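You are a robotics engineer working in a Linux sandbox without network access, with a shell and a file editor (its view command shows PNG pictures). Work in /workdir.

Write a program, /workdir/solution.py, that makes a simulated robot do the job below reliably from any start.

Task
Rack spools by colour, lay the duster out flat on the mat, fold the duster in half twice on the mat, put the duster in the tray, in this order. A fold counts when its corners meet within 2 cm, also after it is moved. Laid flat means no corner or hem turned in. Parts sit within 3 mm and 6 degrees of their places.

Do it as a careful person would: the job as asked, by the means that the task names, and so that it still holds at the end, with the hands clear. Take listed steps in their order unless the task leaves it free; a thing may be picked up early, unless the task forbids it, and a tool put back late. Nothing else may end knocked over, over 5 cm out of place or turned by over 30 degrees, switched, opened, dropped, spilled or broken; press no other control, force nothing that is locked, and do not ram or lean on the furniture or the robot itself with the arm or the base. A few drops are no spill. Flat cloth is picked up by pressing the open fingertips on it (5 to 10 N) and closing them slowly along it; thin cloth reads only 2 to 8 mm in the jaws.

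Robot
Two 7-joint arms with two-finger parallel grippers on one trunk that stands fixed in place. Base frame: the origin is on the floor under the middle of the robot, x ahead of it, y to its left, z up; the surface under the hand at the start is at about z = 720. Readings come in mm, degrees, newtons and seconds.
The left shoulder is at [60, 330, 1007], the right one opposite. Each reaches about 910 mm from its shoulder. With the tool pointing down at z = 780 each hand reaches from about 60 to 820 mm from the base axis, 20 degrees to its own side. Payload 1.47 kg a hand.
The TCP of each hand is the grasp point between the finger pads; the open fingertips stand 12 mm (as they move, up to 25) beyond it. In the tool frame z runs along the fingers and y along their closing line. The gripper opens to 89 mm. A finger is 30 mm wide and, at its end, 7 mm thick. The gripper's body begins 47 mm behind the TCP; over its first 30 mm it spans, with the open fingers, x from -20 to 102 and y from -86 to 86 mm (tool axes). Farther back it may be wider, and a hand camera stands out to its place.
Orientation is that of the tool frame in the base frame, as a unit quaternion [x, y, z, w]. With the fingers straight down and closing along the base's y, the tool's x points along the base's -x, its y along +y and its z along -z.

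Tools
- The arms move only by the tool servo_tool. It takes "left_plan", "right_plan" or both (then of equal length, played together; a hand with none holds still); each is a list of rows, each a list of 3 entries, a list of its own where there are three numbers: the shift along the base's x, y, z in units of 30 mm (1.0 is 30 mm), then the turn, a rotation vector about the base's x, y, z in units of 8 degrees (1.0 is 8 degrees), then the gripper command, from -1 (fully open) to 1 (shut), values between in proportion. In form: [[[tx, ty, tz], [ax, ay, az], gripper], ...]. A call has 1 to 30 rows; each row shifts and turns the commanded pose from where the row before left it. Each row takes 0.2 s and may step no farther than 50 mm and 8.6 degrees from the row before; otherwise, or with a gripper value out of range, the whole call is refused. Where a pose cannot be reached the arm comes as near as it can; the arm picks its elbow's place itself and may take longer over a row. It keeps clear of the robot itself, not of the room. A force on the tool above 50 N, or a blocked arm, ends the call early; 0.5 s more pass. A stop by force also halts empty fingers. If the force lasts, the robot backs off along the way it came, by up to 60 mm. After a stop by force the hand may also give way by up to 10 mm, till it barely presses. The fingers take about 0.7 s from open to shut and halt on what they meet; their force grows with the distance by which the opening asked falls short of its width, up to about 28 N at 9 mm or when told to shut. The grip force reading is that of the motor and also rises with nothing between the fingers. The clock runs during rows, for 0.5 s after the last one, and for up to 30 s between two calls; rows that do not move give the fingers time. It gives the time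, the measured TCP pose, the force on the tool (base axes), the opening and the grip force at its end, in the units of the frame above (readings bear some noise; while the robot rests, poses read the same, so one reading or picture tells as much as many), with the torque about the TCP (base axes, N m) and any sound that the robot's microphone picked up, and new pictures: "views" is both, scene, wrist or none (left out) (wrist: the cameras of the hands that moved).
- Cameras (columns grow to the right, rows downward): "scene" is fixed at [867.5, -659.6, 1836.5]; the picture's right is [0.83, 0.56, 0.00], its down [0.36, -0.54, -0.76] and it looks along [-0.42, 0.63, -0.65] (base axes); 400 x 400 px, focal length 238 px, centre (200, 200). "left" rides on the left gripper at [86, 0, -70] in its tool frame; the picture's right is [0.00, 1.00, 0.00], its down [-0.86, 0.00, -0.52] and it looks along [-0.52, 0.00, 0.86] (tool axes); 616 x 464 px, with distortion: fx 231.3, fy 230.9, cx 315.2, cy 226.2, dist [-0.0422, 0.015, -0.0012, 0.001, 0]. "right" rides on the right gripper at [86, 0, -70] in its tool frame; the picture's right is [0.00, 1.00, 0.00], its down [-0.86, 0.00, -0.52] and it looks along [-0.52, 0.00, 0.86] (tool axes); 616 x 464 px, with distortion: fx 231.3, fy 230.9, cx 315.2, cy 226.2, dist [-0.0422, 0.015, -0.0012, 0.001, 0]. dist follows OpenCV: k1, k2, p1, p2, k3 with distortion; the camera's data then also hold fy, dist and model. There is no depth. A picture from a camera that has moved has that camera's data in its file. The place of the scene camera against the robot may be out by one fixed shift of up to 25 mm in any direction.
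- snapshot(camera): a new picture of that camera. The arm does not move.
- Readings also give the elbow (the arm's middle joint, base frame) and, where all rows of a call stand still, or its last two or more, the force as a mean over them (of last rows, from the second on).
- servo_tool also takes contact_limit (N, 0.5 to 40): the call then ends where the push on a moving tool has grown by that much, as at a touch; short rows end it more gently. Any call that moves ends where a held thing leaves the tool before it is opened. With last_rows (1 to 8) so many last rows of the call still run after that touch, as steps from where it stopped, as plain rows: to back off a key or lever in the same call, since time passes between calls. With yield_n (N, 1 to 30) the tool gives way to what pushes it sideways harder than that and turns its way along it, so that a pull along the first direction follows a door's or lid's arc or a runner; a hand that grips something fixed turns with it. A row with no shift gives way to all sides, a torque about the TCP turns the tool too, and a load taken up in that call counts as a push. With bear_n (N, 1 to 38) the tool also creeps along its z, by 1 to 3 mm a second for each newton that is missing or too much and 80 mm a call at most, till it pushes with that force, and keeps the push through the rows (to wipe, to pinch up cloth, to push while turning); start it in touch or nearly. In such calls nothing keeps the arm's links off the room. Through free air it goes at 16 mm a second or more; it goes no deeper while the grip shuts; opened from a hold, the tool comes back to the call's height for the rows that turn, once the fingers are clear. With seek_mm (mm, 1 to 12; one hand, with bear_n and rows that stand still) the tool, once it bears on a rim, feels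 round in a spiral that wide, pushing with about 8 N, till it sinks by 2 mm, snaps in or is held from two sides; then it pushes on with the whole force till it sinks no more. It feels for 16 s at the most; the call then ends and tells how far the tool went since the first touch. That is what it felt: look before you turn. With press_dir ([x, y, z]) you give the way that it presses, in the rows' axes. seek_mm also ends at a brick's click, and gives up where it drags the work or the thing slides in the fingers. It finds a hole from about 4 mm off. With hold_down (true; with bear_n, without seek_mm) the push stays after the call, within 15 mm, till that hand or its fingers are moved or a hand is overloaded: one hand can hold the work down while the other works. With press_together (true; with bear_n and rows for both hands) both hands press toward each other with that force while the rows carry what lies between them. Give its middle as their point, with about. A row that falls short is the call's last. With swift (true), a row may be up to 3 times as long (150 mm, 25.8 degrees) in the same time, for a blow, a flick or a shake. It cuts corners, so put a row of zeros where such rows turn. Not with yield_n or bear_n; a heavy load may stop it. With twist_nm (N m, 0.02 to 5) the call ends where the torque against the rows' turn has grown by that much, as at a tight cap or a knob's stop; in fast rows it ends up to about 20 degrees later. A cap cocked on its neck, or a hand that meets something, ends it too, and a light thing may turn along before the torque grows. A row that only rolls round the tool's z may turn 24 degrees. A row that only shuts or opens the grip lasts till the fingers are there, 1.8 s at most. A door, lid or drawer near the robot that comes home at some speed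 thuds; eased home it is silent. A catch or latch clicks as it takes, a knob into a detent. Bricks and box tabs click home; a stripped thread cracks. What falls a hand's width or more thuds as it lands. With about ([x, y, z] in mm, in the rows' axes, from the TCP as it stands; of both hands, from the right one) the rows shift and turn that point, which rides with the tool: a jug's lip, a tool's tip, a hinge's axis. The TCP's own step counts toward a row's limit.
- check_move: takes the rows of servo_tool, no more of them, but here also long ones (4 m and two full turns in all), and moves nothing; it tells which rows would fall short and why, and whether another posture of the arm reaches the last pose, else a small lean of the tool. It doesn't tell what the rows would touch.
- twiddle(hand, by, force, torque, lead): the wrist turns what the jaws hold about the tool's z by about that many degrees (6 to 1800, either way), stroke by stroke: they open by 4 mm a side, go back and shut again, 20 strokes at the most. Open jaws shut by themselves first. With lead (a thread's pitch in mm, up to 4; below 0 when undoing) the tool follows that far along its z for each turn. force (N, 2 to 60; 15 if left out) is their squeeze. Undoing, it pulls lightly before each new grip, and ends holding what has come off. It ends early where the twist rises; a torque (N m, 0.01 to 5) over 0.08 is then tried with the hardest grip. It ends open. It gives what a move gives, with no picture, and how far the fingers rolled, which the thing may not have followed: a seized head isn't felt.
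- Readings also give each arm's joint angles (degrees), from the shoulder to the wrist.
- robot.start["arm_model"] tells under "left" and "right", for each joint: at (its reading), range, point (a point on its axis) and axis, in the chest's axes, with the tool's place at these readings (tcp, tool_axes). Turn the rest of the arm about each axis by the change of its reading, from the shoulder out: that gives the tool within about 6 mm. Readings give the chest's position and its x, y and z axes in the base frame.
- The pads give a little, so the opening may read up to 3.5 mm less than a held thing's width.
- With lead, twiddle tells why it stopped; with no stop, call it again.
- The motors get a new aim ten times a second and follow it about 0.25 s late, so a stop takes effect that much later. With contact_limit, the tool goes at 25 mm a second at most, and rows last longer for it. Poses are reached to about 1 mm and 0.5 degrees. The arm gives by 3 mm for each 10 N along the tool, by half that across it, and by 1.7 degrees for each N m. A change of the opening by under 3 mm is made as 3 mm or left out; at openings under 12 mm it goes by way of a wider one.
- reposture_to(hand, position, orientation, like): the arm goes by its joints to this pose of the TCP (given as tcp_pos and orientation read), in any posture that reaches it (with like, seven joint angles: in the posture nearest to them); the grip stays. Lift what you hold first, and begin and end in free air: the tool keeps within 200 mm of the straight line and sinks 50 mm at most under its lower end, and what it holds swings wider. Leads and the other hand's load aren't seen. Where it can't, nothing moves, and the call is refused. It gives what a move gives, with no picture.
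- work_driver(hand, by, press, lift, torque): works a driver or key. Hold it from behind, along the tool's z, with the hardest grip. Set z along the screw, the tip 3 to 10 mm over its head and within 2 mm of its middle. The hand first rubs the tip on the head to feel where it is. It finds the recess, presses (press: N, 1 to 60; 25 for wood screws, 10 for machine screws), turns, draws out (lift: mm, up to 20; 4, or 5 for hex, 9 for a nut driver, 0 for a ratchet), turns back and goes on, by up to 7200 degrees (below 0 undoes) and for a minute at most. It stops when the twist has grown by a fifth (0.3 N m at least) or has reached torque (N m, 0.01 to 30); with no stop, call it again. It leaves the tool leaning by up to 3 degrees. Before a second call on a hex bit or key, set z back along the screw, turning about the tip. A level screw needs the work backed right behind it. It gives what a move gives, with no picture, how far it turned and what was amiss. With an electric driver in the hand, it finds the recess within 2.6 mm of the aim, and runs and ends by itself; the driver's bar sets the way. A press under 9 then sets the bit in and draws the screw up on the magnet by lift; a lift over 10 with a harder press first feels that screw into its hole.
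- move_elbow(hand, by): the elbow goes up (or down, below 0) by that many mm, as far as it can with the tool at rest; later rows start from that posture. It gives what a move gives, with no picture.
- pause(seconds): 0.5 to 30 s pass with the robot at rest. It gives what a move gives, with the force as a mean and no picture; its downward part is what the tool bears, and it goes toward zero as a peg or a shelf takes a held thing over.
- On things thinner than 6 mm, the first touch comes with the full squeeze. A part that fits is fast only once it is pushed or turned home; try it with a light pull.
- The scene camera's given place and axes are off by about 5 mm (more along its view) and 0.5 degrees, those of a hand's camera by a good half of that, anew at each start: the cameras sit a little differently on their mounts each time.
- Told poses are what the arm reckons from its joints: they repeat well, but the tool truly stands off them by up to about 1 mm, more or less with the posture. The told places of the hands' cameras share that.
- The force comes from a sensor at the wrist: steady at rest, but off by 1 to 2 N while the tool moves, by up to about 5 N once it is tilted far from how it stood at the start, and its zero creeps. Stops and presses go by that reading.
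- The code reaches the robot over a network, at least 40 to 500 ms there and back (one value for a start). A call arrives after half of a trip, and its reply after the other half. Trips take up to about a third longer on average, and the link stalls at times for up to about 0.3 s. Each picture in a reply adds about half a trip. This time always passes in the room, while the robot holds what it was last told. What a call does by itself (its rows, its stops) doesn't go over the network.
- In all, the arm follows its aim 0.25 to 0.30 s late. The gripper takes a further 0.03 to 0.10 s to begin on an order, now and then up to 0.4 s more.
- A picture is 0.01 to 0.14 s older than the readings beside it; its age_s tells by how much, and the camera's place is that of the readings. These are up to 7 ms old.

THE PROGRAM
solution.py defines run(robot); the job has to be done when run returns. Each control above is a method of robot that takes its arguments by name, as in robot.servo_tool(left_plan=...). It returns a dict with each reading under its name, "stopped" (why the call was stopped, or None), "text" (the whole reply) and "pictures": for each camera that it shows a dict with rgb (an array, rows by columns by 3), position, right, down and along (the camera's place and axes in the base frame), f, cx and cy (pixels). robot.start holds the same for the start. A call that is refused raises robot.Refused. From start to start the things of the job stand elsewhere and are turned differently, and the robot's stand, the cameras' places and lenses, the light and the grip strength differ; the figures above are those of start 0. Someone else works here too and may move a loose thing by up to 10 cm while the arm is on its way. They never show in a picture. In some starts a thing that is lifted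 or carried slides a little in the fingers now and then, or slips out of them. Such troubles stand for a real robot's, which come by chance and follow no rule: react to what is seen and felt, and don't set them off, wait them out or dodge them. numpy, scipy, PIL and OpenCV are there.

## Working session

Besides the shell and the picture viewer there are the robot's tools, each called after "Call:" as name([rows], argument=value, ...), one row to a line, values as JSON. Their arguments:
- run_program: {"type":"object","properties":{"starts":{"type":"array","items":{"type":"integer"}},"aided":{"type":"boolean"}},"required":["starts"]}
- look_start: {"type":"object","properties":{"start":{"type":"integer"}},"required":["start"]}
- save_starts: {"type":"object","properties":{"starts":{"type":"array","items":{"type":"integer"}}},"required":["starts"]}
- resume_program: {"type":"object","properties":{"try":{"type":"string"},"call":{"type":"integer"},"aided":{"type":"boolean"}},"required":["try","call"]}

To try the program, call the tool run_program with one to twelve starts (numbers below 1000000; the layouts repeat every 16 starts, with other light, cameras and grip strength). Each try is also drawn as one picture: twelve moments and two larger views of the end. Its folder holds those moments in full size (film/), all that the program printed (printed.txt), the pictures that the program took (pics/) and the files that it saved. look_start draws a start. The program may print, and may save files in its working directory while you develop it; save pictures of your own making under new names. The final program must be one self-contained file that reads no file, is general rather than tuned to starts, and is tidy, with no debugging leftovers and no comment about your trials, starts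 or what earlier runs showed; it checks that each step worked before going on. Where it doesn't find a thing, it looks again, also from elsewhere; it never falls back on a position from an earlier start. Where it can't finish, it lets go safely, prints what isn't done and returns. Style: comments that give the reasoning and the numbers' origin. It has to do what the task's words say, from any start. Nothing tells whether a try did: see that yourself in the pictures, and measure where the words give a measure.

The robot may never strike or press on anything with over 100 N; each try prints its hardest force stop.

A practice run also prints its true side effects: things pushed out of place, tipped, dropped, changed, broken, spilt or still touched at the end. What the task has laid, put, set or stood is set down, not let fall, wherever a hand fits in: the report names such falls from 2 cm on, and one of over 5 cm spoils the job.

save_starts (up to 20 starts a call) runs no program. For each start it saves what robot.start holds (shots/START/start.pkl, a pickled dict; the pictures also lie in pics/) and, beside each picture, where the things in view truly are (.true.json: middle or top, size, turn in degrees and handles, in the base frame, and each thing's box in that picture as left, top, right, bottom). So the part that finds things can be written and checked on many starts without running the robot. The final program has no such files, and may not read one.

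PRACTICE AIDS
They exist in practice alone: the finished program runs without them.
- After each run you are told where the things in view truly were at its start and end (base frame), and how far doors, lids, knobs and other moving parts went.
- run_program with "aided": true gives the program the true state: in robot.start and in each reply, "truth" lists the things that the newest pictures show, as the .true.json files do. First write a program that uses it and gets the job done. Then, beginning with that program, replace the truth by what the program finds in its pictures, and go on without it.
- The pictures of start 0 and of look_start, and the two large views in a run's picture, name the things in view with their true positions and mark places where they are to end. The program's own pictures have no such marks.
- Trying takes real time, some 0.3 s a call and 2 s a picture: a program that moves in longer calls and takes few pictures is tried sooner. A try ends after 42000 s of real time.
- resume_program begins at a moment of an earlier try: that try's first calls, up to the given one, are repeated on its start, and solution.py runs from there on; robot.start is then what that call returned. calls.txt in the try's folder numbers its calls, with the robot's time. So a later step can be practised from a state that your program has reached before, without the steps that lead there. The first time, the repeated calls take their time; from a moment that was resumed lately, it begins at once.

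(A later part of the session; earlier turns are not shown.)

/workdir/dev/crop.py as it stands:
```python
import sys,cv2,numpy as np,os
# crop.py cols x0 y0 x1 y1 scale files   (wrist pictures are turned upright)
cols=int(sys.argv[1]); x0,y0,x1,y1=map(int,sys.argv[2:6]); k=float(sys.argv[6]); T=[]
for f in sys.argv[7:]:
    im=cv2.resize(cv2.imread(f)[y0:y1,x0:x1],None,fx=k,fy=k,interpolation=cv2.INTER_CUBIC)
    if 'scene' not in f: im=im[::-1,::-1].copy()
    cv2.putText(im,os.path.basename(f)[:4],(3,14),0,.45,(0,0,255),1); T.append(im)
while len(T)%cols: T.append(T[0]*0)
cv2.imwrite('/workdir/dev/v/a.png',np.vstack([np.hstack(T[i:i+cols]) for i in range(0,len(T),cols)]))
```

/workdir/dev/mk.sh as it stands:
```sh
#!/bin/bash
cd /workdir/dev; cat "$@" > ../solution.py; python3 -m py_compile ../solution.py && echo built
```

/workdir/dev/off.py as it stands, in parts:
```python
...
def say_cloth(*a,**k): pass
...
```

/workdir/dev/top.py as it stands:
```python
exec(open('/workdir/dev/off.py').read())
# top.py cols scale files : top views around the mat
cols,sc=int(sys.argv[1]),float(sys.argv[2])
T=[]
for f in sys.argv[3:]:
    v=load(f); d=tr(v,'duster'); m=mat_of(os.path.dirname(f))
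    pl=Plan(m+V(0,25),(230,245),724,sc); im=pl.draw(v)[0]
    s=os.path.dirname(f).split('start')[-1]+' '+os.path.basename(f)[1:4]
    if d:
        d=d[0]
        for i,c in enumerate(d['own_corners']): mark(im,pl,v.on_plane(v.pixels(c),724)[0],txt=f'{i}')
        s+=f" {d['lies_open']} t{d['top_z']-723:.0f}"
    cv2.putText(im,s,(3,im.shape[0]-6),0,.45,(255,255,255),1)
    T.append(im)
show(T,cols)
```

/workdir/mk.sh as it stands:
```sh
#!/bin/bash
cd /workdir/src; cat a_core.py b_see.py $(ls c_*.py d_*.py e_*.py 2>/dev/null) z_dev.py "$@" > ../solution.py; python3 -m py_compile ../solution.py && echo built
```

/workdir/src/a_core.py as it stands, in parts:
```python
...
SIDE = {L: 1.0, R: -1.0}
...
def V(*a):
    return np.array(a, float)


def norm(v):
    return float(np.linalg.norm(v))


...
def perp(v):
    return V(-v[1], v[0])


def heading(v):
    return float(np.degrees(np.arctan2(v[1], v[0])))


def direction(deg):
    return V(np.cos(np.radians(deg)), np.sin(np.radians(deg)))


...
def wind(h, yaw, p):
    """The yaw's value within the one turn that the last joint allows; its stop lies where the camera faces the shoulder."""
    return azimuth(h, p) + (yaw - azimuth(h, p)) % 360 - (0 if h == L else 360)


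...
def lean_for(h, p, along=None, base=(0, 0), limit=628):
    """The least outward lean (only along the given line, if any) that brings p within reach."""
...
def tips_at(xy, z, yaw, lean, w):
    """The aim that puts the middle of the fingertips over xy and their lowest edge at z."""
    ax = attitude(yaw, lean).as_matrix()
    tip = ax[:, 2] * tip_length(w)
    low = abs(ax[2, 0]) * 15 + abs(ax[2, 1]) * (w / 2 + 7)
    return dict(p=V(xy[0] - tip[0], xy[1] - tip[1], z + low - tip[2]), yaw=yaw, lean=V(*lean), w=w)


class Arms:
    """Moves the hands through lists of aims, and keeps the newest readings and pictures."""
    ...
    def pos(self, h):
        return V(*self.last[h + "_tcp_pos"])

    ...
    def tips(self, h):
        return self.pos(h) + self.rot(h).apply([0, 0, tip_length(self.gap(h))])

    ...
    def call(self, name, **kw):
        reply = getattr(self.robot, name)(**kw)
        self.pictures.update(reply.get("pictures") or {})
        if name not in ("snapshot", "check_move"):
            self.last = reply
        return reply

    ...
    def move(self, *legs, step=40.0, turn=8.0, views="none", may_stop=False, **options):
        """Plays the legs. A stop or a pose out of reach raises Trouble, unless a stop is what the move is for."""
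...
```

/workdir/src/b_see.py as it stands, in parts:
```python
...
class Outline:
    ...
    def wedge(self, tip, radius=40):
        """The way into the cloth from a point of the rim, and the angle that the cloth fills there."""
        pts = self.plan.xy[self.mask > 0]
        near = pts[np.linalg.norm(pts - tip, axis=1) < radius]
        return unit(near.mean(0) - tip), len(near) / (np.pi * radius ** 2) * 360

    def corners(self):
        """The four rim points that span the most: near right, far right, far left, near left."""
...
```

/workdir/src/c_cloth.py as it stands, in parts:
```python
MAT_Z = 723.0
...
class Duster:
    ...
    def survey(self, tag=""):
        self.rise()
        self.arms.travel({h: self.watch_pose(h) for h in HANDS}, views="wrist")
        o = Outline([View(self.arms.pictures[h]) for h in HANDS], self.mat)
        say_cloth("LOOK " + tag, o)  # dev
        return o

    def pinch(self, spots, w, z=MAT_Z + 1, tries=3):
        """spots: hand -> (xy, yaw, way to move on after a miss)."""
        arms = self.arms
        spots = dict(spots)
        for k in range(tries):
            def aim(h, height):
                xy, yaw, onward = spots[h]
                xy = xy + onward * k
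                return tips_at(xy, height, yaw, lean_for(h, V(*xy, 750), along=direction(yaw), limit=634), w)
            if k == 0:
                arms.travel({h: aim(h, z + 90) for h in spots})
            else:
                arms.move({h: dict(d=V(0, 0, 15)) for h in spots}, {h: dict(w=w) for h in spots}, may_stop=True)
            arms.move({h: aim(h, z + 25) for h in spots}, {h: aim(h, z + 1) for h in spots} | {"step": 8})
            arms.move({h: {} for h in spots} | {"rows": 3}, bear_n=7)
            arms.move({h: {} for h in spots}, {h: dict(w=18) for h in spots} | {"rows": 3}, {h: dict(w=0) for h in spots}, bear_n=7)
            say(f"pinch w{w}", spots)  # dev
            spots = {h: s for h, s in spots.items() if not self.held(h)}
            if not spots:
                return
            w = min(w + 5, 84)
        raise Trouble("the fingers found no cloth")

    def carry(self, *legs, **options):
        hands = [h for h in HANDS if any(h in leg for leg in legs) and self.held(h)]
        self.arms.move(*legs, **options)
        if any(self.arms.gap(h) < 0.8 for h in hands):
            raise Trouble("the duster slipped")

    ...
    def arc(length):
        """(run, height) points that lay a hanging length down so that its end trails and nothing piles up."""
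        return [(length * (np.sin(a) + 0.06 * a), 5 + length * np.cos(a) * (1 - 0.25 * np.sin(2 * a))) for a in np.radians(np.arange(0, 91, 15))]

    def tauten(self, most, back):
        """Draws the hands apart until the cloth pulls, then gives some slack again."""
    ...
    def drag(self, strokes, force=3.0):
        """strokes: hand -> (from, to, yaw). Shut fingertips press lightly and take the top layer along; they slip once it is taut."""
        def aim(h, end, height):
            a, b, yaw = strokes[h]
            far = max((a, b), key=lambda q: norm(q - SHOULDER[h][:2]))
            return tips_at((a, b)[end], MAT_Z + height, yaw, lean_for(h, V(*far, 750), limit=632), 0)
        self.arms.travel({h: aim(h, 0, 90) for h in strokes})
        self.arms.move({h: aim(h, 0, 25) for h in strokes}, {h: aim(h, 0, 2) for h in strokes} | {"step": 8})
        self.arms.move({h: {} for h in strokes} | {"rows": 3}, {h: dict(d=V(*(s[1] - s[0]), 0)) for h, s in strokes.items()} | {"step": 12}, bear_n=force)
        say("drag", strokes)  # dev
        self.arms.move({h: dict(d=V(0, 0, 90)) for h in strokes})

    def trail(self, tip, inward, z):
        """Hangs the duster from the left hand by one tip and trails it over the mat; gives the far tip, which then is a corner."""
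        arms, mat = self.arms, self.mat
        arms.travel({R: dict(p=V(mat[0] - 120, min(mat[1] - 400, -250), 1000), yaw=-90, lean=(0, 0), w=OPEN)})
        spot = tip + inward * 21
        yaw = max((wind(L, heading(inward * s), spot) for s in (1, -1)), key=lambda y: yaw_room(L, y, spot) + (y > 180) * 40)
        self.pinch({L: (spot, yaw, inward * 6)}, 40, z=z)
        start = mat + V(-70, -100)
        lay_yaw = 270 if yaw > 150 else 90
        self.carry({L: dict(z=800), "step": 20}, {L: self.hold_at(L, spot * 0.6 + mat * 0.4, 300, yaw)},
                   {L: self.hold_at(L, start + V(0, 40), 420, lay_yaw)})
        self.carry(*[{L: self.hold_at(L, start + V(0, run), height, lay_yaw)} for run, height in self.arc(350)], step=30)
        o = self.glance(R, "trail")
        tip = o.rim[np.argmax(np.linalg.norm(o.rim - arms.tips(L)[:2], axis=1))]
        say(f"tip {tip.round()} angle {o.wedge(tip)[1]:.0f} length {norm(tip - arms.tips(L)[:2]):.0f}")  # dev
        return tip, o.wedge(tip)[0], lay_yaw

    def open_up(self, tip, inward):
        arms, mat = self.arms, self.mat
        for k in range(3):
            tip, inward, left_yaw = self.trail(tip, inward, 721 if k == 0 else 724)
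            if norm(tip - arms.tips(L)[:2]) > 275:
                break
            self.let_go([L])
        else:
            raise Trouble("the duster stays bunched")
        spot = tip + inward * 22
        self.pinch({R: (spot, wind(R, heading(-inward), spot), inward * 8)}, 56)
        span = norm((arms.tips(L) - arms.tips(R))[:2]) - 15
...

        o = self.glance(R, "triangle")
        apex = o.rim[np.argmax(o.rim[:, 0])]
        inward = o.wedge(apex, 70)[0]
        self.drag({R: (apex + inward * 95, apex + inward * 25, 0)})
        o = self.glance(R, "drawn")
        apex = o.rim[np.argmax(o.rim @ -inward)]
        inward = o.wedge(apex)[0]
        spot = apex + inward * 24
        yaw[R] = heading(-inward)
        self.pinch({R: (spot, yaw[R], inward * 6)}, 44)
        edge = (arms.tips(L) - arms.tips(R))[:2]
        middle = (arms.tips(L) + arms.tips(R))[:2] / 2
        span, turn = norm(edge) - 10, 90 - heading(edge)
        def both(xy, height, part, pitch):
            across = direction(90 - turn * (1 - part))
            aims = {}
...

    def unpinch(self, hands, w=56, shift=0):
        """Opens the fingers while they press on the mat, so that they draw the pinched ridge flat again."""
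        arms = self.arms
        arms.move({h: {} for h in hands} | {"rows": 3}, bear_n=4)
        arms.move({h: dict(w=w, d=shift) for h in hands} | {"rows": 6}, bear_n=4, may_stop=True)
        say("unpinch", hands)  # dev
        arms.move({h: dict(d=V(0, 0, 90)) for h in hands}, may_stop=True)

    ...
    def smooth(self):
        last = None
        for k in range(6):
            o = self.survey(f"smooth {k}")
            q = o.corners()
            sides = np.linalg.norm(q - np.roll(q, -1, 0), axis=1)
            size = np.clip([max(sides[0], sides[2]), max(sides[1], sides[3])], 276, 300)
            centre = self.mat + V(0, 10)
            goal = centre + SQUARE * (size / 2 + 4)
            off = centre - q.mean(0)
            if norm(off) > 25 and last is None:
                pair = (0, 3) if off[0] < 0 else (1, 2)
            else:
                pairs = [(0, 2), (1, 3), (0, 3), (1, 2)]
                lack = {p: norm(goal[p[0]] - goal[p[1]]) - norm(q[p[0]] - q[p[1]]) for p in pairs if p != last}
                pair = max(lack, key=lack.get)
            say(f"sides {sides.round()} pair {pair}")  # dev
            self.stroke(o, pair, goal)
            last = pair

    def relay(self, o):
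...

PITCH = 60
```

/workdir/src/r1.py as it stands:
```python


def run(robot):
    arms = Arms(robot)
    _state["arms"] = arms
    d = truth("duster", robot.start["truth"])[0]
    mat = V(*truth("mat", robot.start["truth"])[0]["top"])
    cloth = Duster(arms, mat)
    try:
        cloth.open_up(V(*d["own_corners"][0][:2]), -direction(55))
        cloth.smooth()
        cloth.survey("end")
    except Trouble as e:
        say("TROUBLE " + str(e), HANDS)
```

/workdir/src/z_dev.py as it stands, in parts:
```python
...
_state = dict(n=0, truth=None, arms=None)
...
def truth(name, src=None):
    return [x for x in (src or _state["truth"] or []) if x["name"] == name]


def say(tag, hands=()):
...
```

View /workdir/dev/v/a.png

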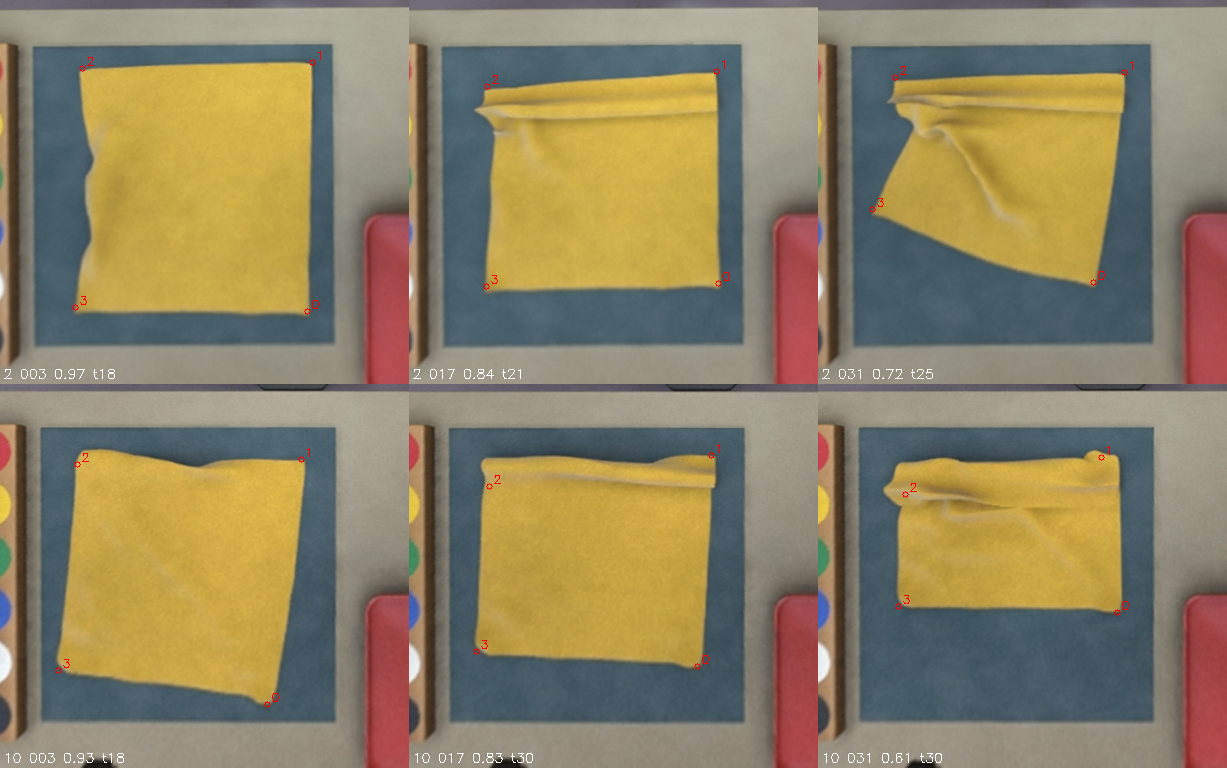

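```bash
cd /workdir; python3 - <<'E'
p='src/c_cloth.py'; s=open(p).read()
a=s.index('        arms.move({h: {} for h in hands} | {"rows": 3}, bear_n=4)'); b=s.index('        say("unpinch"')
s=s[:a]+'''        arms.move({h: {} for h in hands} | {"rows": 3}, bear_n=5)
        say("bear", hands)  # dev
        arms.move({h: dict(w=36, d=shift * 0.6 + V(0, 0, -2.2)) for h in hands} | {"rows": 4}, {h: dict(w=w, d=shift * 0.4 + V(0, 0, -2.3)) for h in hands} | {"rows": 3}, may_stop=True)
'''+s[b:]
open(p,'w').write(s)
E
cat > src/r2.py <<'E'


def start_up(robot):
    arms = Arms(robot)
    _state["arms"] = arms
    arms.call("snapshot", camera="scene")
    mat = V(*truth("mat")[0]["top"])
    return arms, Duster(arms, mat)


def run(robot):
    arms, cloth = start_up(robot)
    try:
        o = cloth.survey()
        q = o.corners()
        if cloth.mat[0] > 620:
            a = (q[0] + q[1]) / 2 + V(0, 26); b = (q[2] + q[3]) / 2 + V(0, -20)
            cloth.drag({R: (a, a + V(0, 45), -10), L: (b, b + V(0, 45), 10)})
        else:
            a = q[0] + V(14, 14); b = q[2] + V(-16, -16)
            cloth.drag({R: (a, a + V(45, 0), -10), L: (b, b + V(45, 0), 10)})
        cloth.relay(cloth.survey())
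        cloth.survey("end")
    except Trouble as e:
        say("TROUBLE " + str(e), HANDS)
E
./mk.sh r2.py
```

```text
built
```

Call:
resume_program(try="040_start2", call=71, aided=true)

```text
start 2: the program ran to its end; ended at 213 s after 22 calls; force stops 0; side effects: none; picture: runs/043_start2/film.png
truly, at the start (base frame, mm): spool middle [562.0, -565.0, 746.0], turned 124.0 degrees; spool middle [540.0, -404.0, 746.0], turned 77.0 degrees; spool middle [751.0, -514.0, 746.0], turned 25.0 degrees; spool middle [634.0, -402.0, 746.0], turned 117.0 degrees; spool middle [551.0, -484.0, 746.0], turned 31.0 degrees; spool middle [758.0, -404.0, 746.0], turned -158.0 degrees; duster middle [507.0, 302.0, 739.0], its own corners [[547.0, 394.0, 721.0], [494.0, 308.0, 721.0], [549.0, 285.0, 727.0], [549.0, 359.0, 721.0]], 28% lying open; mat top [650.0, -75.0, 723.0], turned -90.0 degrees; duster tray top [780.0, 250.0, 724.0], turned -90.0 degrees
truly, at the end (base frame, mm): spool middle [562.0, -565.0, 746.0], turned 124.0 degrees; spool middle [540.0, -404.0, 746.0], turned 77.0 degrees; spool middle [751.0, -514.0, 746.0], turned 25.0 degrees; spool middle [634.0, -402.0, 746.0], turned 117.0 degrees; spool middle [551.0, -484.0, 746.0], turned 31.0 degrees; spool middle [758.0, -404.0, 746.0], turned -158.0 degrees; duster middle [624.0, -60.0, 727.0], its own corners [[757.0, 81.0, 729.0], [501.0, 70.0, 728.0], [518.0, -197.0, 728.0], [764.0, -189.0, 737.0]], 84% lying open; mat top [650.0, -75.0, 723.0], turned -90.0 degrees; duster tray top [780.0, 250.0, 724.0], turned -90.0 degrees; spool rack middle [655.0, -305.0, 749.0], turned -90.0 degrees; tray middle [780.0, 250.0, 731.0], turned -90.0 degrees
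```

Call:
resume_program(try="040_start10", call=42, aided=true)

```text
start 10: the program ran to its end; ended at 114 s after 6 calls; force stops 1, the hardest at 61 N; side effects: duster is still touched; picture: runs/044_start10/film.png
truly, at the start (base frame, mm): spool middle [609.0, -655.0, 746.0], turned 136.0 degrees; spool middle [555.0, -522.0, 746.0], turned 24.0 degrees; spool middle [749.0, -522.0, 746.0], turned -54.0 degrees; spool middle [621.0, -441.0, 746.0], turned -47.0 degrees; spool middle [431.0, -492.0, 746.0], turned 68.0 degrees; spool middle [746.0, -436.0, 746.0], turned -6.0 degrees; duster middle [477.0, 170.0, 737.0], its own corners [[490.0, 282.0, 721.0], [451.0, 180.0, 721.0], [462.0, 145.0, 766.0], [538.0, 214.0, 721.0]], 27% lying open; mat top [600.0, -125.0, 723.0], turned -90.0 degrees; duster tray top [730.0, 200.0, 724.0], turned -90.0 degrees; spool rack middle [605.0, -355.0, 749.0], turned -90.0 degrees; tray middle [730.0, 200.0, 731.0], turned -90.0 degrees
truly, at the end (base frame, mm): spool middle [609.0, -655.0, 746.0], turned 136.0 degrees; spool middle [555.0, -522.0, 746.0], turned 24.0 degrees; spool middle [749.0, -522.0, 746.0], turned -54.0 degrees; spool middle [621.0, -441.0, 746.0], turned -47.0 degrees; spool middle [431.0, -492.0, 746.0], turned 68.0 degrees; spool middle [746.0, -436.0, 746.0], turned -6.0 degrees; duster middle [599.0, -134.0, 726.0], its own corners [[765.0, -19.0, 724.0], [473.0, 16.0, 724.0], [474.0, -254.0, 723.0], [713.0, -275.0, 724.0]], 92% lying open; mat top [600.0, -125.0, 723.0], turned -90.0 degrees; duster tray top [730.0, 200.0, 724.0], turned -90.0 degrees; spool rack middle [605.0, -355.0, 749.0], turned -90.0 degrees; tray middle [730.0, 200.0, 731.0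], turned -90.0 degrees
```

```bash
cd /workdir; cat runs/043_start2/log.txt runs/044_start10/log.txt | grep -E "bear|unpinch|TROU|\!" | grep -v "as much" | cut -c1-190; python3 dev/top.py 3 1.3 runs/043_start2/p*_left.png runs/044_start10/p*_left.png
```

```text
[19 t=206] bear | l [550, 58, 750] y270 l0,0 F[-1.5, 0.9, 4.8] g2.6 | r [552, -187, 760] y-270 l0,0 F[-0.5, -0.8, 7.6] g2.9
[20 t=208] unpinch | l [533, 58, 746] y270 l1,0 F[1.2, 0.2, 6.1] g56.0 | r [530, -187, 751] y-270 l-0,0 F[-0.1, -0.4, -0.1] g56.0
   ! 6 stops so far: 1, the hardest at 61 N stopped in row 7 (right hand): the force on the tool passed its limit at 61 N (the readings are from after the stop); the commanded pose is now th
[6 t=114] TROUBLE stopped in row 7 (right hand): the force on the tool passed its limit at 61 N (the readings are from after the stop); the commanded pose is now the measured one | l [759, -grep: warning: stray \ before !
```

View /workdir/dev/v/a.png

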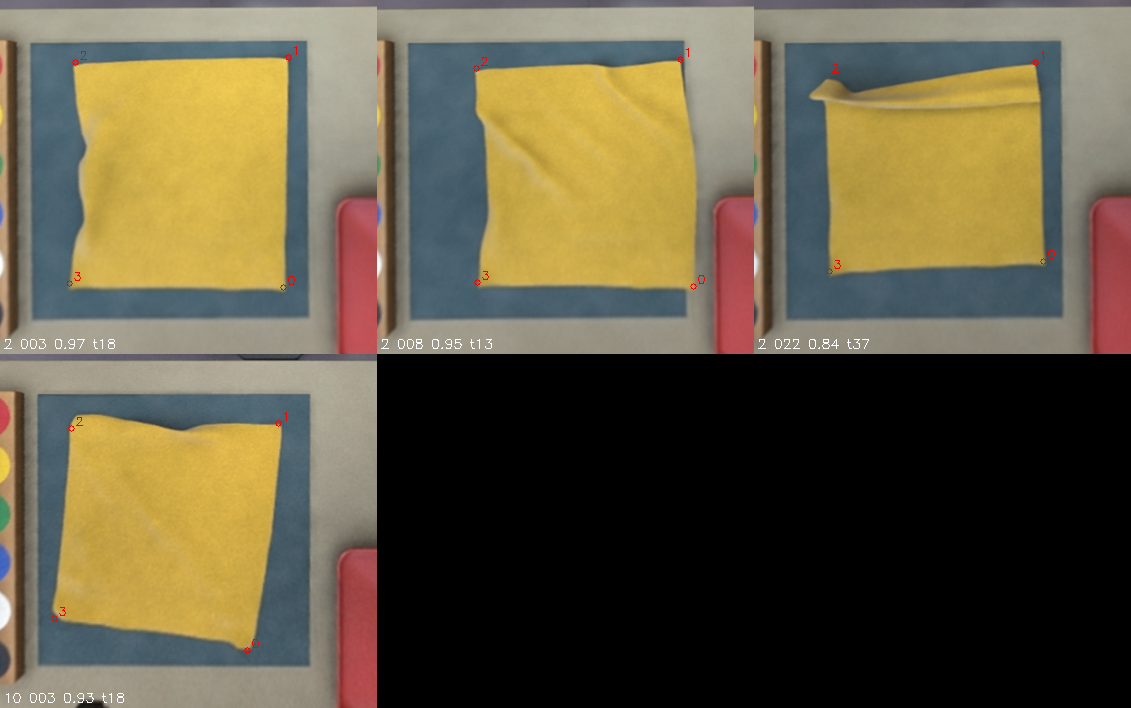

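```bash
cd /workdir; cat runs/044_start10/log.txt | cut -c1-700; tail -n 5 runs/044_start10/calls.txt | cut -c1-300; ls runs/044_start10/film; python3 dev/crop.py 3 80 100 330 330 2 $(ls runs/044_start10/film/* | tail -n 3) 2>&1 | tail -1; python3 -c "
import cv2,glob
f=sorted(glob.glob('runs/044_start10/film/*'))[-3:]
im=[cv2.imread(x) for x in f]; print(im[0].shape)
import numpy as np
cv2.imwrite('dev/v/a.png',np.hstack(im[-2:]))"
```

```text
[3 t=108] LOOK  area 72.4 open 0.93 top 741 [[753,-24,726],[460,16,724],[466,-253,724],[713,-275,724]]
   ! 6 stops so far: 1, the hardest at 61 N stopped in row 7 (right hand): the force on the tool passed its limit at 61 N (the readings are from after the stop); the commanded pose is now the measured one
[6 t=114] TROUBLE stopped in row 7 (right hand): the force on the tool passed its limit at 61 N (the readings are from after the stop); the commanded pose is now the measured one | l [759, -41, 751] y10 l25,-13 F[-0.8, -0.8, 1.6] g0.0 | r [498, -233, 749] y-10 l-0,0 F[-0.1, 0.4, 1.0] g0.0
44 107.1 s snapshot
45 108.2 s servo_tool
46 110.0 s servo_tool
47 111.7 s servo_tool
48 113.8 s servo_tool
00_104s.png
01_104s.png
02_107s.png
03_107s.png
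04_107s.png
05_107s.png
06_114s.png
07_114s.png
08_114s.png
09_114s.png
10_114s.png
11_114s.png
(400, 640, 3)
```

View /workdir/dev/v/a.png

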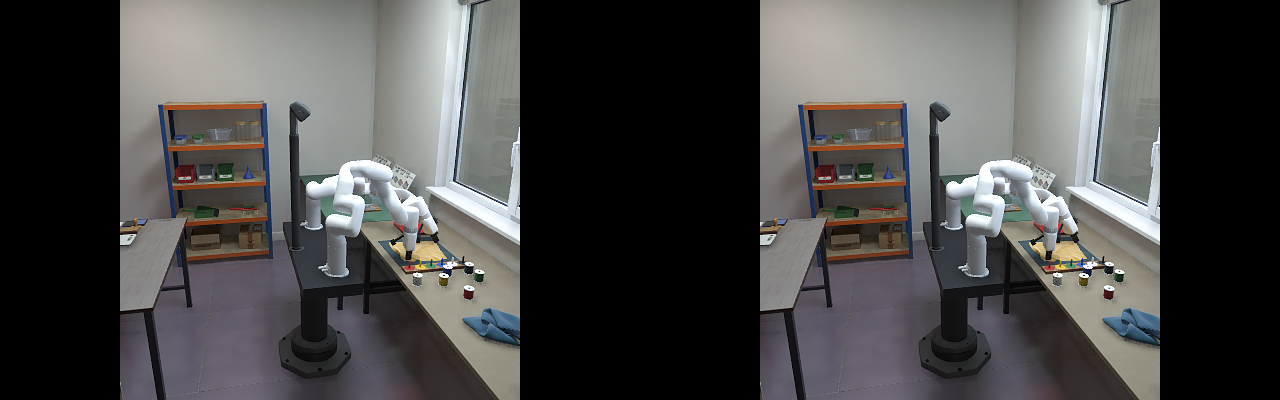

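```bash
cd /workdir; for r in 039 040; do for s in 2 3 6 9 10 13; do grep -m1 " tip " runs/${r}_start$s/log.txt | cut -c1-80; done; done; python3 dev/top.py 6 1.6 $(for r in 039 040; do for s in 2 3 6 9 10 13; do ls runs/${r}_start$s/p*_right.png | head -1; done; done) runs/040_start13/p026_right.png runs/040_start13/p039_right.png $(ls runs/039_start13/p*_right.png | sed -n 2,4p)
```

```text
[9 t=31] tip [ 560. -112.] angle 120 length 322
[9 t=30] tip [ 459. -111.] angle 84 length 370
[9 t=26] tip [522. 215.] angle 129 length 296
[9 t=30] tip [483. -57.] angle 83 length 318
[9 t=26] tip [ 466. -191.] angle 90 length 354
[9 t=29] tip [422. 132.] angle 80 length 234
[9 t=30] tip [ 601. -119.] angle 117 length 328
[9 t=30] tip [ 454. -112.] angle 84 length 371
[9 t=23] tip [441. 159.] angle 101 length 351
[9 t=30] tip [484. -56.] angle 78 length 318
[9 t=27] tip [ 449. -169.] angle 84 length 336
[9 t=29] tip [541. 136.] angle 140 length 232
```

View /workdir/dev/v/a.png

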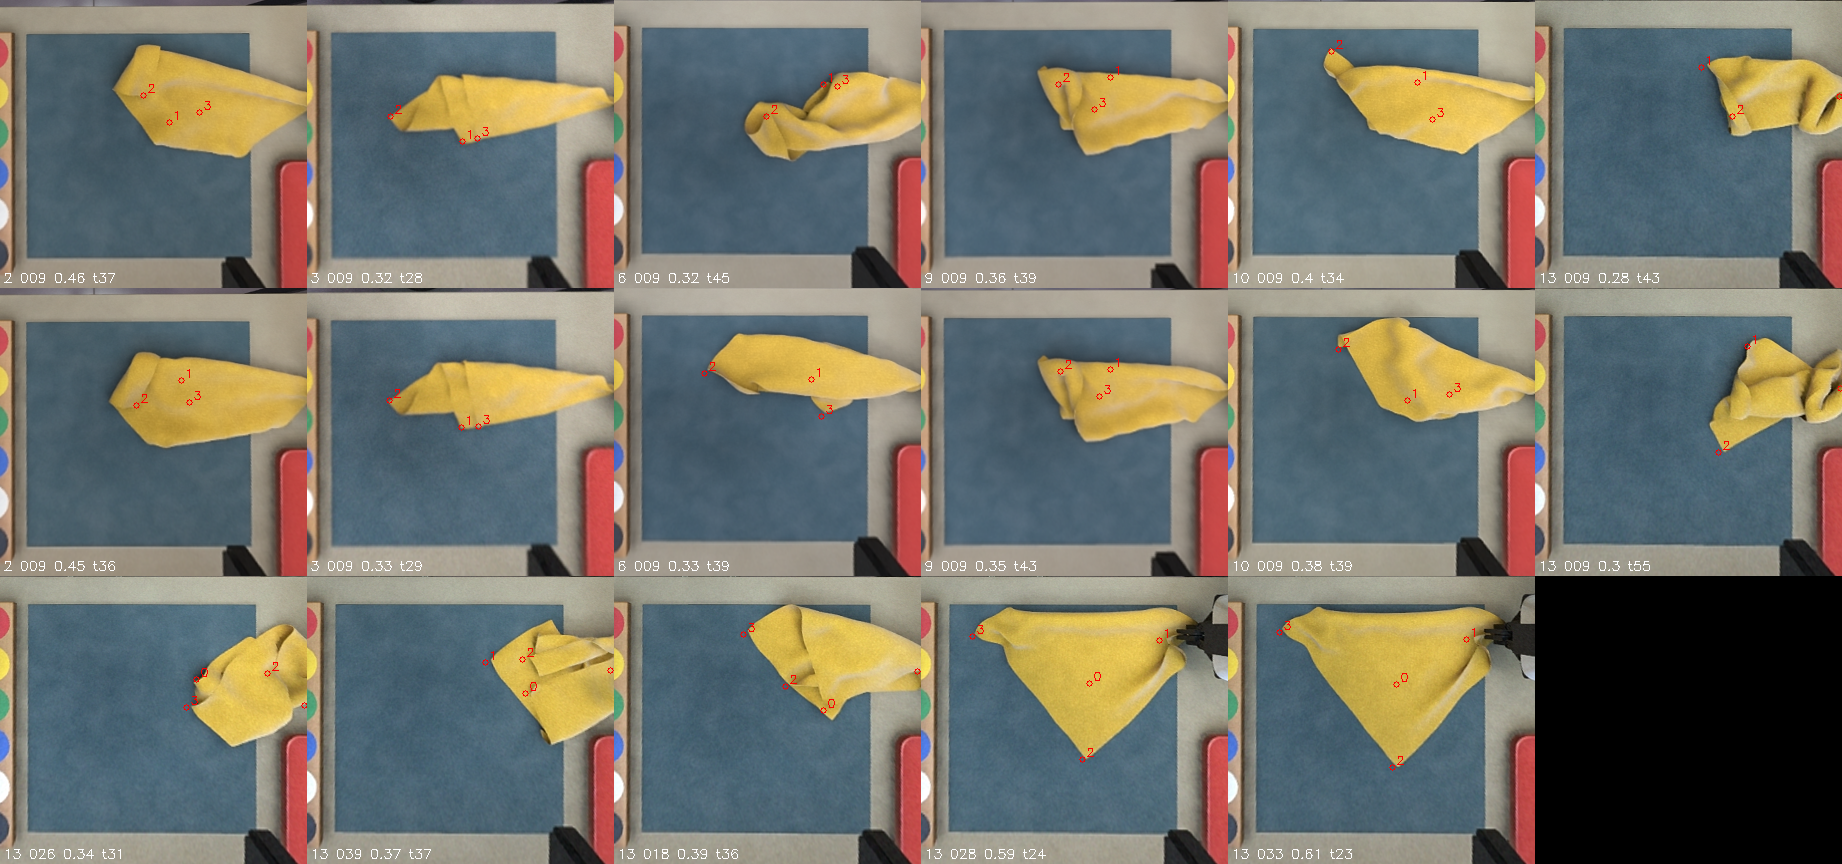

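```bash
cd /workdir; python3 - <<'E'
p='src/c_cloth.py'; s=open(p).read()
s=s.replace('''{h: dict(w=0) for h in spots}, bear_n=7)''','''{h: dict(w=0) for h in spots}, bear_n=7, may_stop=True)''')
s=s.replace('''| {"step": 12}, bear_n=force)''','''| {"step": 5}, bear_n=force, contact_limit=12, may_stop=True)''')
s=s.replace('''        tip = o.rim[np.argmax(np.linalg.norm(o.rim - arms.tips(L)[:2], axis=1))]
''','''        tip = max(o.polygon, key=lambda c: norm(c - arms.tips(L)[:2]) - 0.6 * max(o.wedge(c, 25)[1], 90))
''')
a=s.index("        spot = apex + inward * 24"); b=s.index("    def unpinch")
s=s[:a]+'''        spot = apex + inward * 41
        yaw[R] = wind(R, heading(-perp(inward)), spot)
        self.pinch({R: (spot, yaw[R], inward * 4)}, 48)
        edge = (arms.tips(L) - arms.tips(R))[:2]
        middle = (arms.tips(L) + arms.tips(R))[:2] / 2
        span, turn = norm(edge) - 10, 90 - heading(edge)
        def both(xy, height, part, up):
            across = direction(90 - turn * (1 - part))
            at = {h: xy + across * SIDE[h] * span / 2 for h in HANDS}
            base = {L: -perp(across) * 60 * up, R: across * 45 * up}
            yaws = {L: yaw[L] + turn * part, R: yaw[R] + turn * part + 45 * up}
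            z = {L: MAT_Z + height, R: MAT_Z + height - 25 * up}
            return {h: tips_at(at[h], z[h], yaws[h], lean_for(h, V(*at[h], z[h] + 26), base=base[h]), 0) for h in HANDS}
        start = mat + V(-130, 15)
        start[0] = max(start[0], 440)
        self.carry(both(middle, 60, 0, 0.1) | {"step": 20}, both((middle + start) / 2, 200, 0.5, 0.6), both(start + V(40, 0), 310, 1, 1), step=30)
        span = self.tauten(max(280 - span, 20), 10)
        arms.call("snapshot", camera="scene"); say_cloth("hanging")  # dev
        self.carry(*[both(start + V(run, 0), height + 10, 1, height / 270) for run, height in self.arc(255)], step=30)
        self.carry({L: dict(z=arms.pos(L)[2] - 12), R: dict(d=V(-9, 9, -12)), "step": 6})
        self.unpinch(HANDS, 50)

'''+s[b:]
s=s.replace("for k in range(6):\n            o = self.survey(f\"smooth","for k in range(3):\n            o = self.survey(f\"smooth").replace("(size / 2 + 4)","(size / 2 + 2)")
s=s.replace("\n\nPITCH = 60\n","")
open(p,'w').write(s)
E
./mk.sh r1.py
```

```text
built
```

Call:
run_program(starts=[2,3,6,9,10,13], aided=true)

```text
start 2: the program ran to its end; ended at 167 s after 62 calls; force stops 0; side effects: none; picture: runs/045_start2/film.png
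truly, at the start (base frame, mm): spool middle [562.0, -565.0, 746.0], turned 124.0 degrees; spool middle [540.0, -404.0, 746.0], turned 77.0 degrees; spool middle [751.0, -514.0, 746.0], turned 25.0 degrees; spool middle [634.0, -402.0, 746.0], turned 117.0 degrees; spool middle [551.0, -484.0, 746.0], turned 31.0 degrees; spool middle [758.0, -404.0, 746.0], turned -158.0 degrees; duster middle [507.0, 302.0, 739.0], its own corners [[547.0, 394.0, 721.0], [494.0, 308.0, 721.0], [549.0, 285.0, 727.0], [549.0, 359.0, 721.0]], 28% lying open; mat top [650.0, -75.0, 723.0], turned -90.0 degrees; duster tray top [780.0, 250.0, 724.0], turned -90.0 degrees
truly, at the end (base frame, mm): spool middle [562.0, -565.0, 746.0], turned 124.0 degrees; spool middle [540.0, -404.0, 746.0], turned 77.0 degrees; spool middle [751.0, -514.0, 746.0], turned 25.0 degrees; spool middle [634.0, -402.0, 746.0], turned 117.0 degrees; spool middle [551.0, -484.0, 746.0], turned 31.0 degrees; spool middle [758.0, -404.0, 746.0], turned -158.0 degrees; duster middle [659.0, -68.0, 724.0], its own corners [[518.0, -205.0, 727.0], [801.0, -199.0, 730.0], [800.0, 72.0, 728.0], [511.0, 71.0, 724.0]], 97% lying open; mat top [650.0, -75.0, 723.0], turned -90.0 degrees; duster tray top [780.0, 250.0, 724.0], turned -90.0 degrees; spool rack middle [655.0, -305.0, 749.0], turned -90.0 degrees; tray middle [780.0, 250.0, 731.0], turned -90.0 degrees

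start 3: the program ran to its end; ended at 134 s after 54 calls; force stops 0; side effects: none; picture: runs/045_start3/film.png
truly, at the start (base frame, mm): spool middle [563.0, -403.0, 746.0], turned -93.0 degrees; spool middle [347.0, -368.0, 746.0], turned 15.0 degrees; spool middle [748.0, -323.0, 746.0], turned -6.0 degrees; spool middle [472.0, -347.0, 746.0], turned -165.0 degrees; spool middle [420.0, -489.0, 746.0], turned -128.0 degrees; spool middle [665.0, -339.0, 746.0], turned 116.0 degrees; duster middle [406.0, 361.0, 737.0], its own corners [[440.0, 469.0, 721.0], [406.0, 383.0, 720.0], [395.0, 326.0, 755.0], [460.0, 416.0, 721.0]], 24% lying open; mat top [500.0, -25.0, 723.0], turned -90.0 degrees; duster tray top [630.0, 300.0, 724.0], turned -90.0 degrees; tray middle [630.0, 300.0, 731.0], turned -90.0 degrees; blue shorts middle [504.0, -798.0, 740.0], its own corners (two of the hem, then the upper outer ends) [[566.0, -874.0, 751.0], [466.0, -805.0, 721.0], [569.0, -786.0, 722.0], [542.0, -893.0, 730.0]], the middle of its top edge [614.0, -854.0, 723.0], 25% lying open
truly, at the end (base frame, mm): spool middle [563.0, -403.0, 746.0], turned -93.0 degrees; spool middle [347.0, -368.0, 746.0], turned 15.0 degrees; spool middle [748.0, -323.0, 746.0], turned -6.0 degrees; spool middle [472.0, -347.0, 746.0], turned -165.0 degrees; spool middle [420.0, -489.0, 746.0], turned -128.0 degrees; spool middle [665.0, -339.0, 746.0], turned 116.0 degrees; duster middle [513.0, -24.0, 725.0], its own corners [[654.0, 120.0, 727.0], [377.0, 113.0, 724.0], [360.0, -161.0, 724.0], [648.0, -153.0, 735.0]], 93% lying open; mat top [500.0, -25.0, 723.0], turned -90.0 degrees; duster tray top [630.0, 300.0, 724.0], turned -90.0 degrees; spool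 rack middle [505.0, -255.0, 749.0], turned -90.0 degrees; tray middle [630.0, 300.0, 731.0], turned -90.0 degrees

start 6: the program ran to its end; ended at 105 s after 40 calls; force stops 0; side effects: none; picture: runs/045_start6/film.png
truly, at the start (base frame, mm): spool middle [538.0, -297.0, 746.0], turned 76.0 degrees; spool middle [386.0, -131.0, 746.0], turned 117.0 degrees; spool middle [701.0, -138.0, 746.0], turned -4.0 degrees; spool middle [538.0, -93.0, 746.0], turned -4.0 degrees; spool middle [434.0, -238.0, 746.0], turned 172.0 degrees; spool middle [615.0, -104.0, 746.0], turned -5.0 degrees; duster middle [411.0, 517.0, 736.0], its own corners [[448.0, 635.0, 721.0], [405.0, 545.0, 721.0], [372.0, 500.0, 722.0], [468.0, 520.0, 721.0]], 27% lying open; mat top [550.0, 225.0, 723.0], turned -90.0 degrees; duster tray top [680.0, 550.0, 724.0], turned -90.0 degrees; spool rack middle [555.0, -5.0, 749.0], turned -90.0 degrees; tray middle [680.0, 550.0, 731.0], turned -90.0 degrees
truly, at the end (base frame, mm): spool middle [538.0, -297.0, 746.0], turned 76.0 degrees; spool middle [386.0, -131.0, 746.0], turned 117.0 degrees; spool middle [701.0, -138.0, 746.0], turned -4.0 degrees; spool middle [538.0, -93.0, 746.0], turned -4.0 degrees; spool middle [434.0, -238.0, 746.0], turned 172.0 degrees; spool middle [615.0, -104.0, 746.0], turned -5.0 degrees; duster middle [667.0, 183.0, 729.0], its own corners [[737.0, 369.0, 736.0], [733.0, 113.0, 724.0], [526.0, 125.0, 724.0], [725.0, 134.0, 759.0]], 44% lying open; mat top [550.0, 225.0, 723.0], turned -90.0 degrees; duster tray top [680.0, 550.0, 724.0], turned -90.0 degrees; spool rack middle [555.0, -5.0, 749.0], turned -90.0 degrees

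start 9: the program ran to its end; ended at 146 s after 53 calls; force stops 0; side effects: none; picture: runs/045_start9/film.png
truly, at the start (base frame, mm): spool middle [570.0, -417.0, 746.0], turned -19.0 degrees; spool middle [474.0, -346.0, 746.0], turned -55.0 degrees; spool middle [717.0, -467.0, 746.0], turned -45.0 degrees; spool middle [600.0, -326.0, 746.0], turned -2.0 degrees; spool middle [454.0, -445.0, 746.0], turned 10.0 degrees; spool middle [667.0, -346.0, 746.0], turned 19.0 degrees; duster middle [468.0, 258.0, 735.0], its own corners [[476.0, 380.0, 721.0], [443.0, 270.0, 721.0], [436.0, 210.0, 731.0], [517.0, 299.0, 721.0]], 33% lying open; mat top [600.0, -25.0, 723.0], turned -90.0 degrees; duster tray top [730.0, 300.0, 724.0], turned -90.0 degrees; blue shorts middle [604.0, -798.0, 740.0], its own corners (two of the hem, then the upper outer ends) [[666.0, -874.0, 751.0], [566.0, -805.0, 721.0], [669.0, -786.0, 722.0], [642.0, -893.0, 730.0]], the middle of its top edge [714.0, -854.0, 723.0], 25% lying open; tray middle [730.0, 300.0, 731.0], turned -90.0 degrees
truly, at the end (base frame, mm): spool middle [570.0, -417.0, 746.0], turned -19.0 degrees; spool middle [474.0, -346.0, 746.0], turned -55.0 degrees; spool middle [717.0, -467.0, 746.0], turned -45.0 degrees; spool middle [600.0, -326.0, 746.0], turned -2.0 degrees; spool middle [454.0, -445.0, 746.0], turned 10.0 degrees; spool middle [667.0, -346.0, 746.0], turned 19.0 degrees; duster middle [598.0, -17.0, 724.0], its own corners [[747.0, 119.0, 734.0], [453.0, 122.0, 728.0], [449.0, -152.0, 726.0], [742.0, -151.0, 725.0]], 100% lying open; mat top [600.0, -25.0, 723.0], turned -90.0 degrees; duster tray top [730.0, 300.0, 724.0], turned -90.0 degrees; spool rack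 middle [605.0, -255.0, 749.0], turned -90.0 degrees; tray middle [730.0, 300.0, 731.0], turned -90.0 degrees

start 10: the program ran to its end; ended at 232 s after 83 calls; force stops 0; side effects: none; picture: runs/045_start10/film.png
truly, at the start (base frame, mm): spool middle [609.0, -655.0, 746.0], turned 136.0 degrees; spool middle [555.0, -522.0, 746.0], turned 24.0 degrees; spool middle [749.0, -522.0, 746.0], turned -54.0 degrees; spool middle [621.0, -441.0, 746.0], turned -47.0 degrees; spool middle [431.0, -492.0, 746.0], turned 68.0 degrees; spool middle [746.0, -436.0, 746.0], turned -6.0 degrees; duster middle [477.0, 170.0, 737.0], its own corners [[490.0, 282.0, 721.0], [451.0, 180.0, 721.0], [462.0, 145.0, 766.0], [538.0, 214.0, 721.0]], 27% lying open; mat top [600.0, -125.0, 723.0], turned -90.0 degrees; duster tray top [730.0, 200.0, 724.0], turned -90.0 degrees; spool rack middle [605.0, -355.0, 749.0], turned -90.0 degrees; tray middle [730.0, 200.0, 731.0], turned -90.0 degrees
truly, at the end (base frame, mm): spool middle [609.0, -655.0, 746.0], turned 136.0 degrees; spool middle [555.0, -522.0, 746.0], turned 24.0 degrees; spool middle [749.0, -522.0, 746.0], turned -54.0 degrees; spool middle [621.0, -441.0, 746.0], turned -47.0 degrees; spool middle [431.0, -492.0, 746.0], turned 68.0 degrees; spool middle [746.0, -436.0, 746.0], turned -6.0 degrees; duster middle [603.0, -116.0, 724.0], its own corners [[463.0, 27.0, 729.0], [467.0, -261.0, 724.0], [739.0, -263.0, 724.0], [737.0, 31.0, 724.0]], 98% lying open; mat top [600.0, -125.0, 723.0], turned -90.0 degrees; duster tray top [730.0, 200.0, 724.0], turned -90.0 degrees; spool rack middle [605.0, -355.0, 749.0], turned -90.0 degrees; tray middle [730.0, 200.0, 731.0],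 turned -90.0 degrees

start 13: the program ran to its end; ended at 174 s after 62 calls; force stops 0; side effects: none; picture: runs/045_start13/film.png
truly, at the start (base frame, mm): spool middle [540.0, -363.0, 746.0], turned 7.0 degrees; spool middle [358.0, -316.0, 746.0], turned 118.0 degrees; spool middle [572.0, -438.0, 746.0], turned -66.0 degrees; spool middle [498.0, -274.0, 746.0], turned -142.0 degrees; spool middle [447.0, -437.0, 746.0], turned -47.0 degrees; spool middle [586.0, -250.0, 746.0], turned 7.0 degrees; duster middle [414.0, 389.0, 736.0], its own corners [[478.0, 479.0, 721.0], [427.0, 399.0, 721.0], [417.0, 363.0, 734.0], [473.0, 433.0, 721.0]], 29% lying open; mat top [550.0, 75.0, 723.0], turned -90.0 degrees; duster tray top [680.0, 400.0, 724.0], turned -90.0 degrees; spool rack middle [555.0, -155.0, 749.0], turned -90.0 degrees; tray middle [680.0, 400.0, 731.0], turned -90.0 degrees
truly, at the end (base frame, mm): spool middle [540.0, -363.0, 746.0], turned 7.0 degrees; spool middle [358.0, -316.0, 746.0], turned 118.0 degrees; spool middle [572.0, -438.0, 746.0], turned -66.0 degrees; spool middle [498.0, -274.0, 746.0], turned -142.0 degrees; spool middle [447.0, -437.0, 746.0], turned -47.0 degrees; spool middle [586.0, -250.0, 746.0], turned 7.0 degrees; duster middle [548.0, 82.0, 724.0], its own corners [[410.0, -67.0, 724.0], [414.0, 226.0, 734.0], [687.0, 231.0, 724.0], [682.0, -61.0, 734.0]], 100% lying open; mat top [550.0, 75.0, 723.0], turned -90.0 degrees; duster tray top [680.0, 400.0, 724.0], turned -90.0 degrees; spool rack middle [555.0, -155.0, 749.0], turned -90.0 degrees; tray middle [680.0, 400.0, 731.0], turned -90.0 degrees
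```

```bash
cd /workdir; cat > dev/seq.sh <<'E'
#!/bin/bash
# seq.sh run scale nright nleft starts... : last right-only glances and last left-camera top views per start
r=$1; sc=$2; nr=$3; n=$4; shift 4; F=""
for s in "$@"; do d=runs/${r}_start$s
g=$(for x in $d/p*_right.png; do [ -e ${x/right/left} ] || echo $x; done | tail -n $nr)
f="$g $(ls $d/p*_left.png 2>/dev/null | tail -n $n)"; c=$(echo $f | wc -w); l=$(echo $f | awk '{print $NF}'); for i in $(seq $c $((n+nr-1))); do f="$f $l"; done; F="$F $f"; done
python3 dev/top.py $((n+nr)) $sc $F
E
dev/seq.sh 045 2.0 2 4 2 3 6 9 10 13; for s in 2 3 6 9 10 13; do echo == $s; grep -E "pinch w|hanging|TROUB|  !" runs/045_start$s/log.txt | grep -v "as much as" | sed -e 's/ F\[[^]]*\]//g' | cut -c1-130 | tail -n 3; done
```

```text
== 2
[22 t=70] pinch w56 | r [566, -131, 747] y-94 l0,0 g13.1
[37 t=112] pinch w48 | r [656, -47, 749] y-267 l0,0 g2.9
[41 t=118] hanging open 0.12 top 1062 [[575,-206,763],[564,-161,1016],[556,69,1062],[583,57,780]]
== 3
[13 t=42] pinch w56 | r [428, -104, 749] y-86 l1,0 g2.5
[28 t=81] pinch w48 | r [501, 31, 749] y-259 l1,0 g2.5
[32 t=88] hanging open 0.11 top 1060 [[477,109,1060],[507,66,773],[508,-183,783],[493,-101,1009]]
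== 6
[32 t=81] hanging open 0.16 top 1063 [[477,369,1063],[493,137,991],[476,146,790],[479,121,1046]]
   ! 40 left hand out of reach, approached as far as the arm can: row 2 (row 2: the arm would meet the other arm; short by 22.0 mm
[40 t=105] TROUBLE stopped in row 3 (left hand): the arm was blocked (hand on the other arm); the commanded pose is now the measur
== 9
[13 t=43] pinch w56 | r [507, -58, 748] y-123 l-0,-0 g2.5
[28 t=86] pinch w48 | r [588, 20, 749] y-278 l0,-0 g2.5
[32 t=93] hanging open 0.1 top 1063 [[506,110,1063],[504,86,783],[501,-164,778],[520,-96,1001]]
== 10
[54 t=162] pinch w53 | r [646, -82, 748] y-275 l0,0 g0.4
[58 t=174] pinch w58 | r [641, -82, 748] y-275 l0,0 g2.0
[62 t=182] hanging open 0.13 top 1054 [[471,26,829],[513,-238,790],[512,-218,997],[489,-23,1037]]
== 13
[22 t=73] pinch w56 | r [453, 18, 749] y-92 l0,0 g2.7
[37 t=115] pinch w48 | r [563, 92, 749] y-268 l-0,0 g1.9
[41 t=122] hanging open 0.13 top 1053 [[486,-92,795],[487,187,789],[466,208,1053],[504,-11,983]]
```

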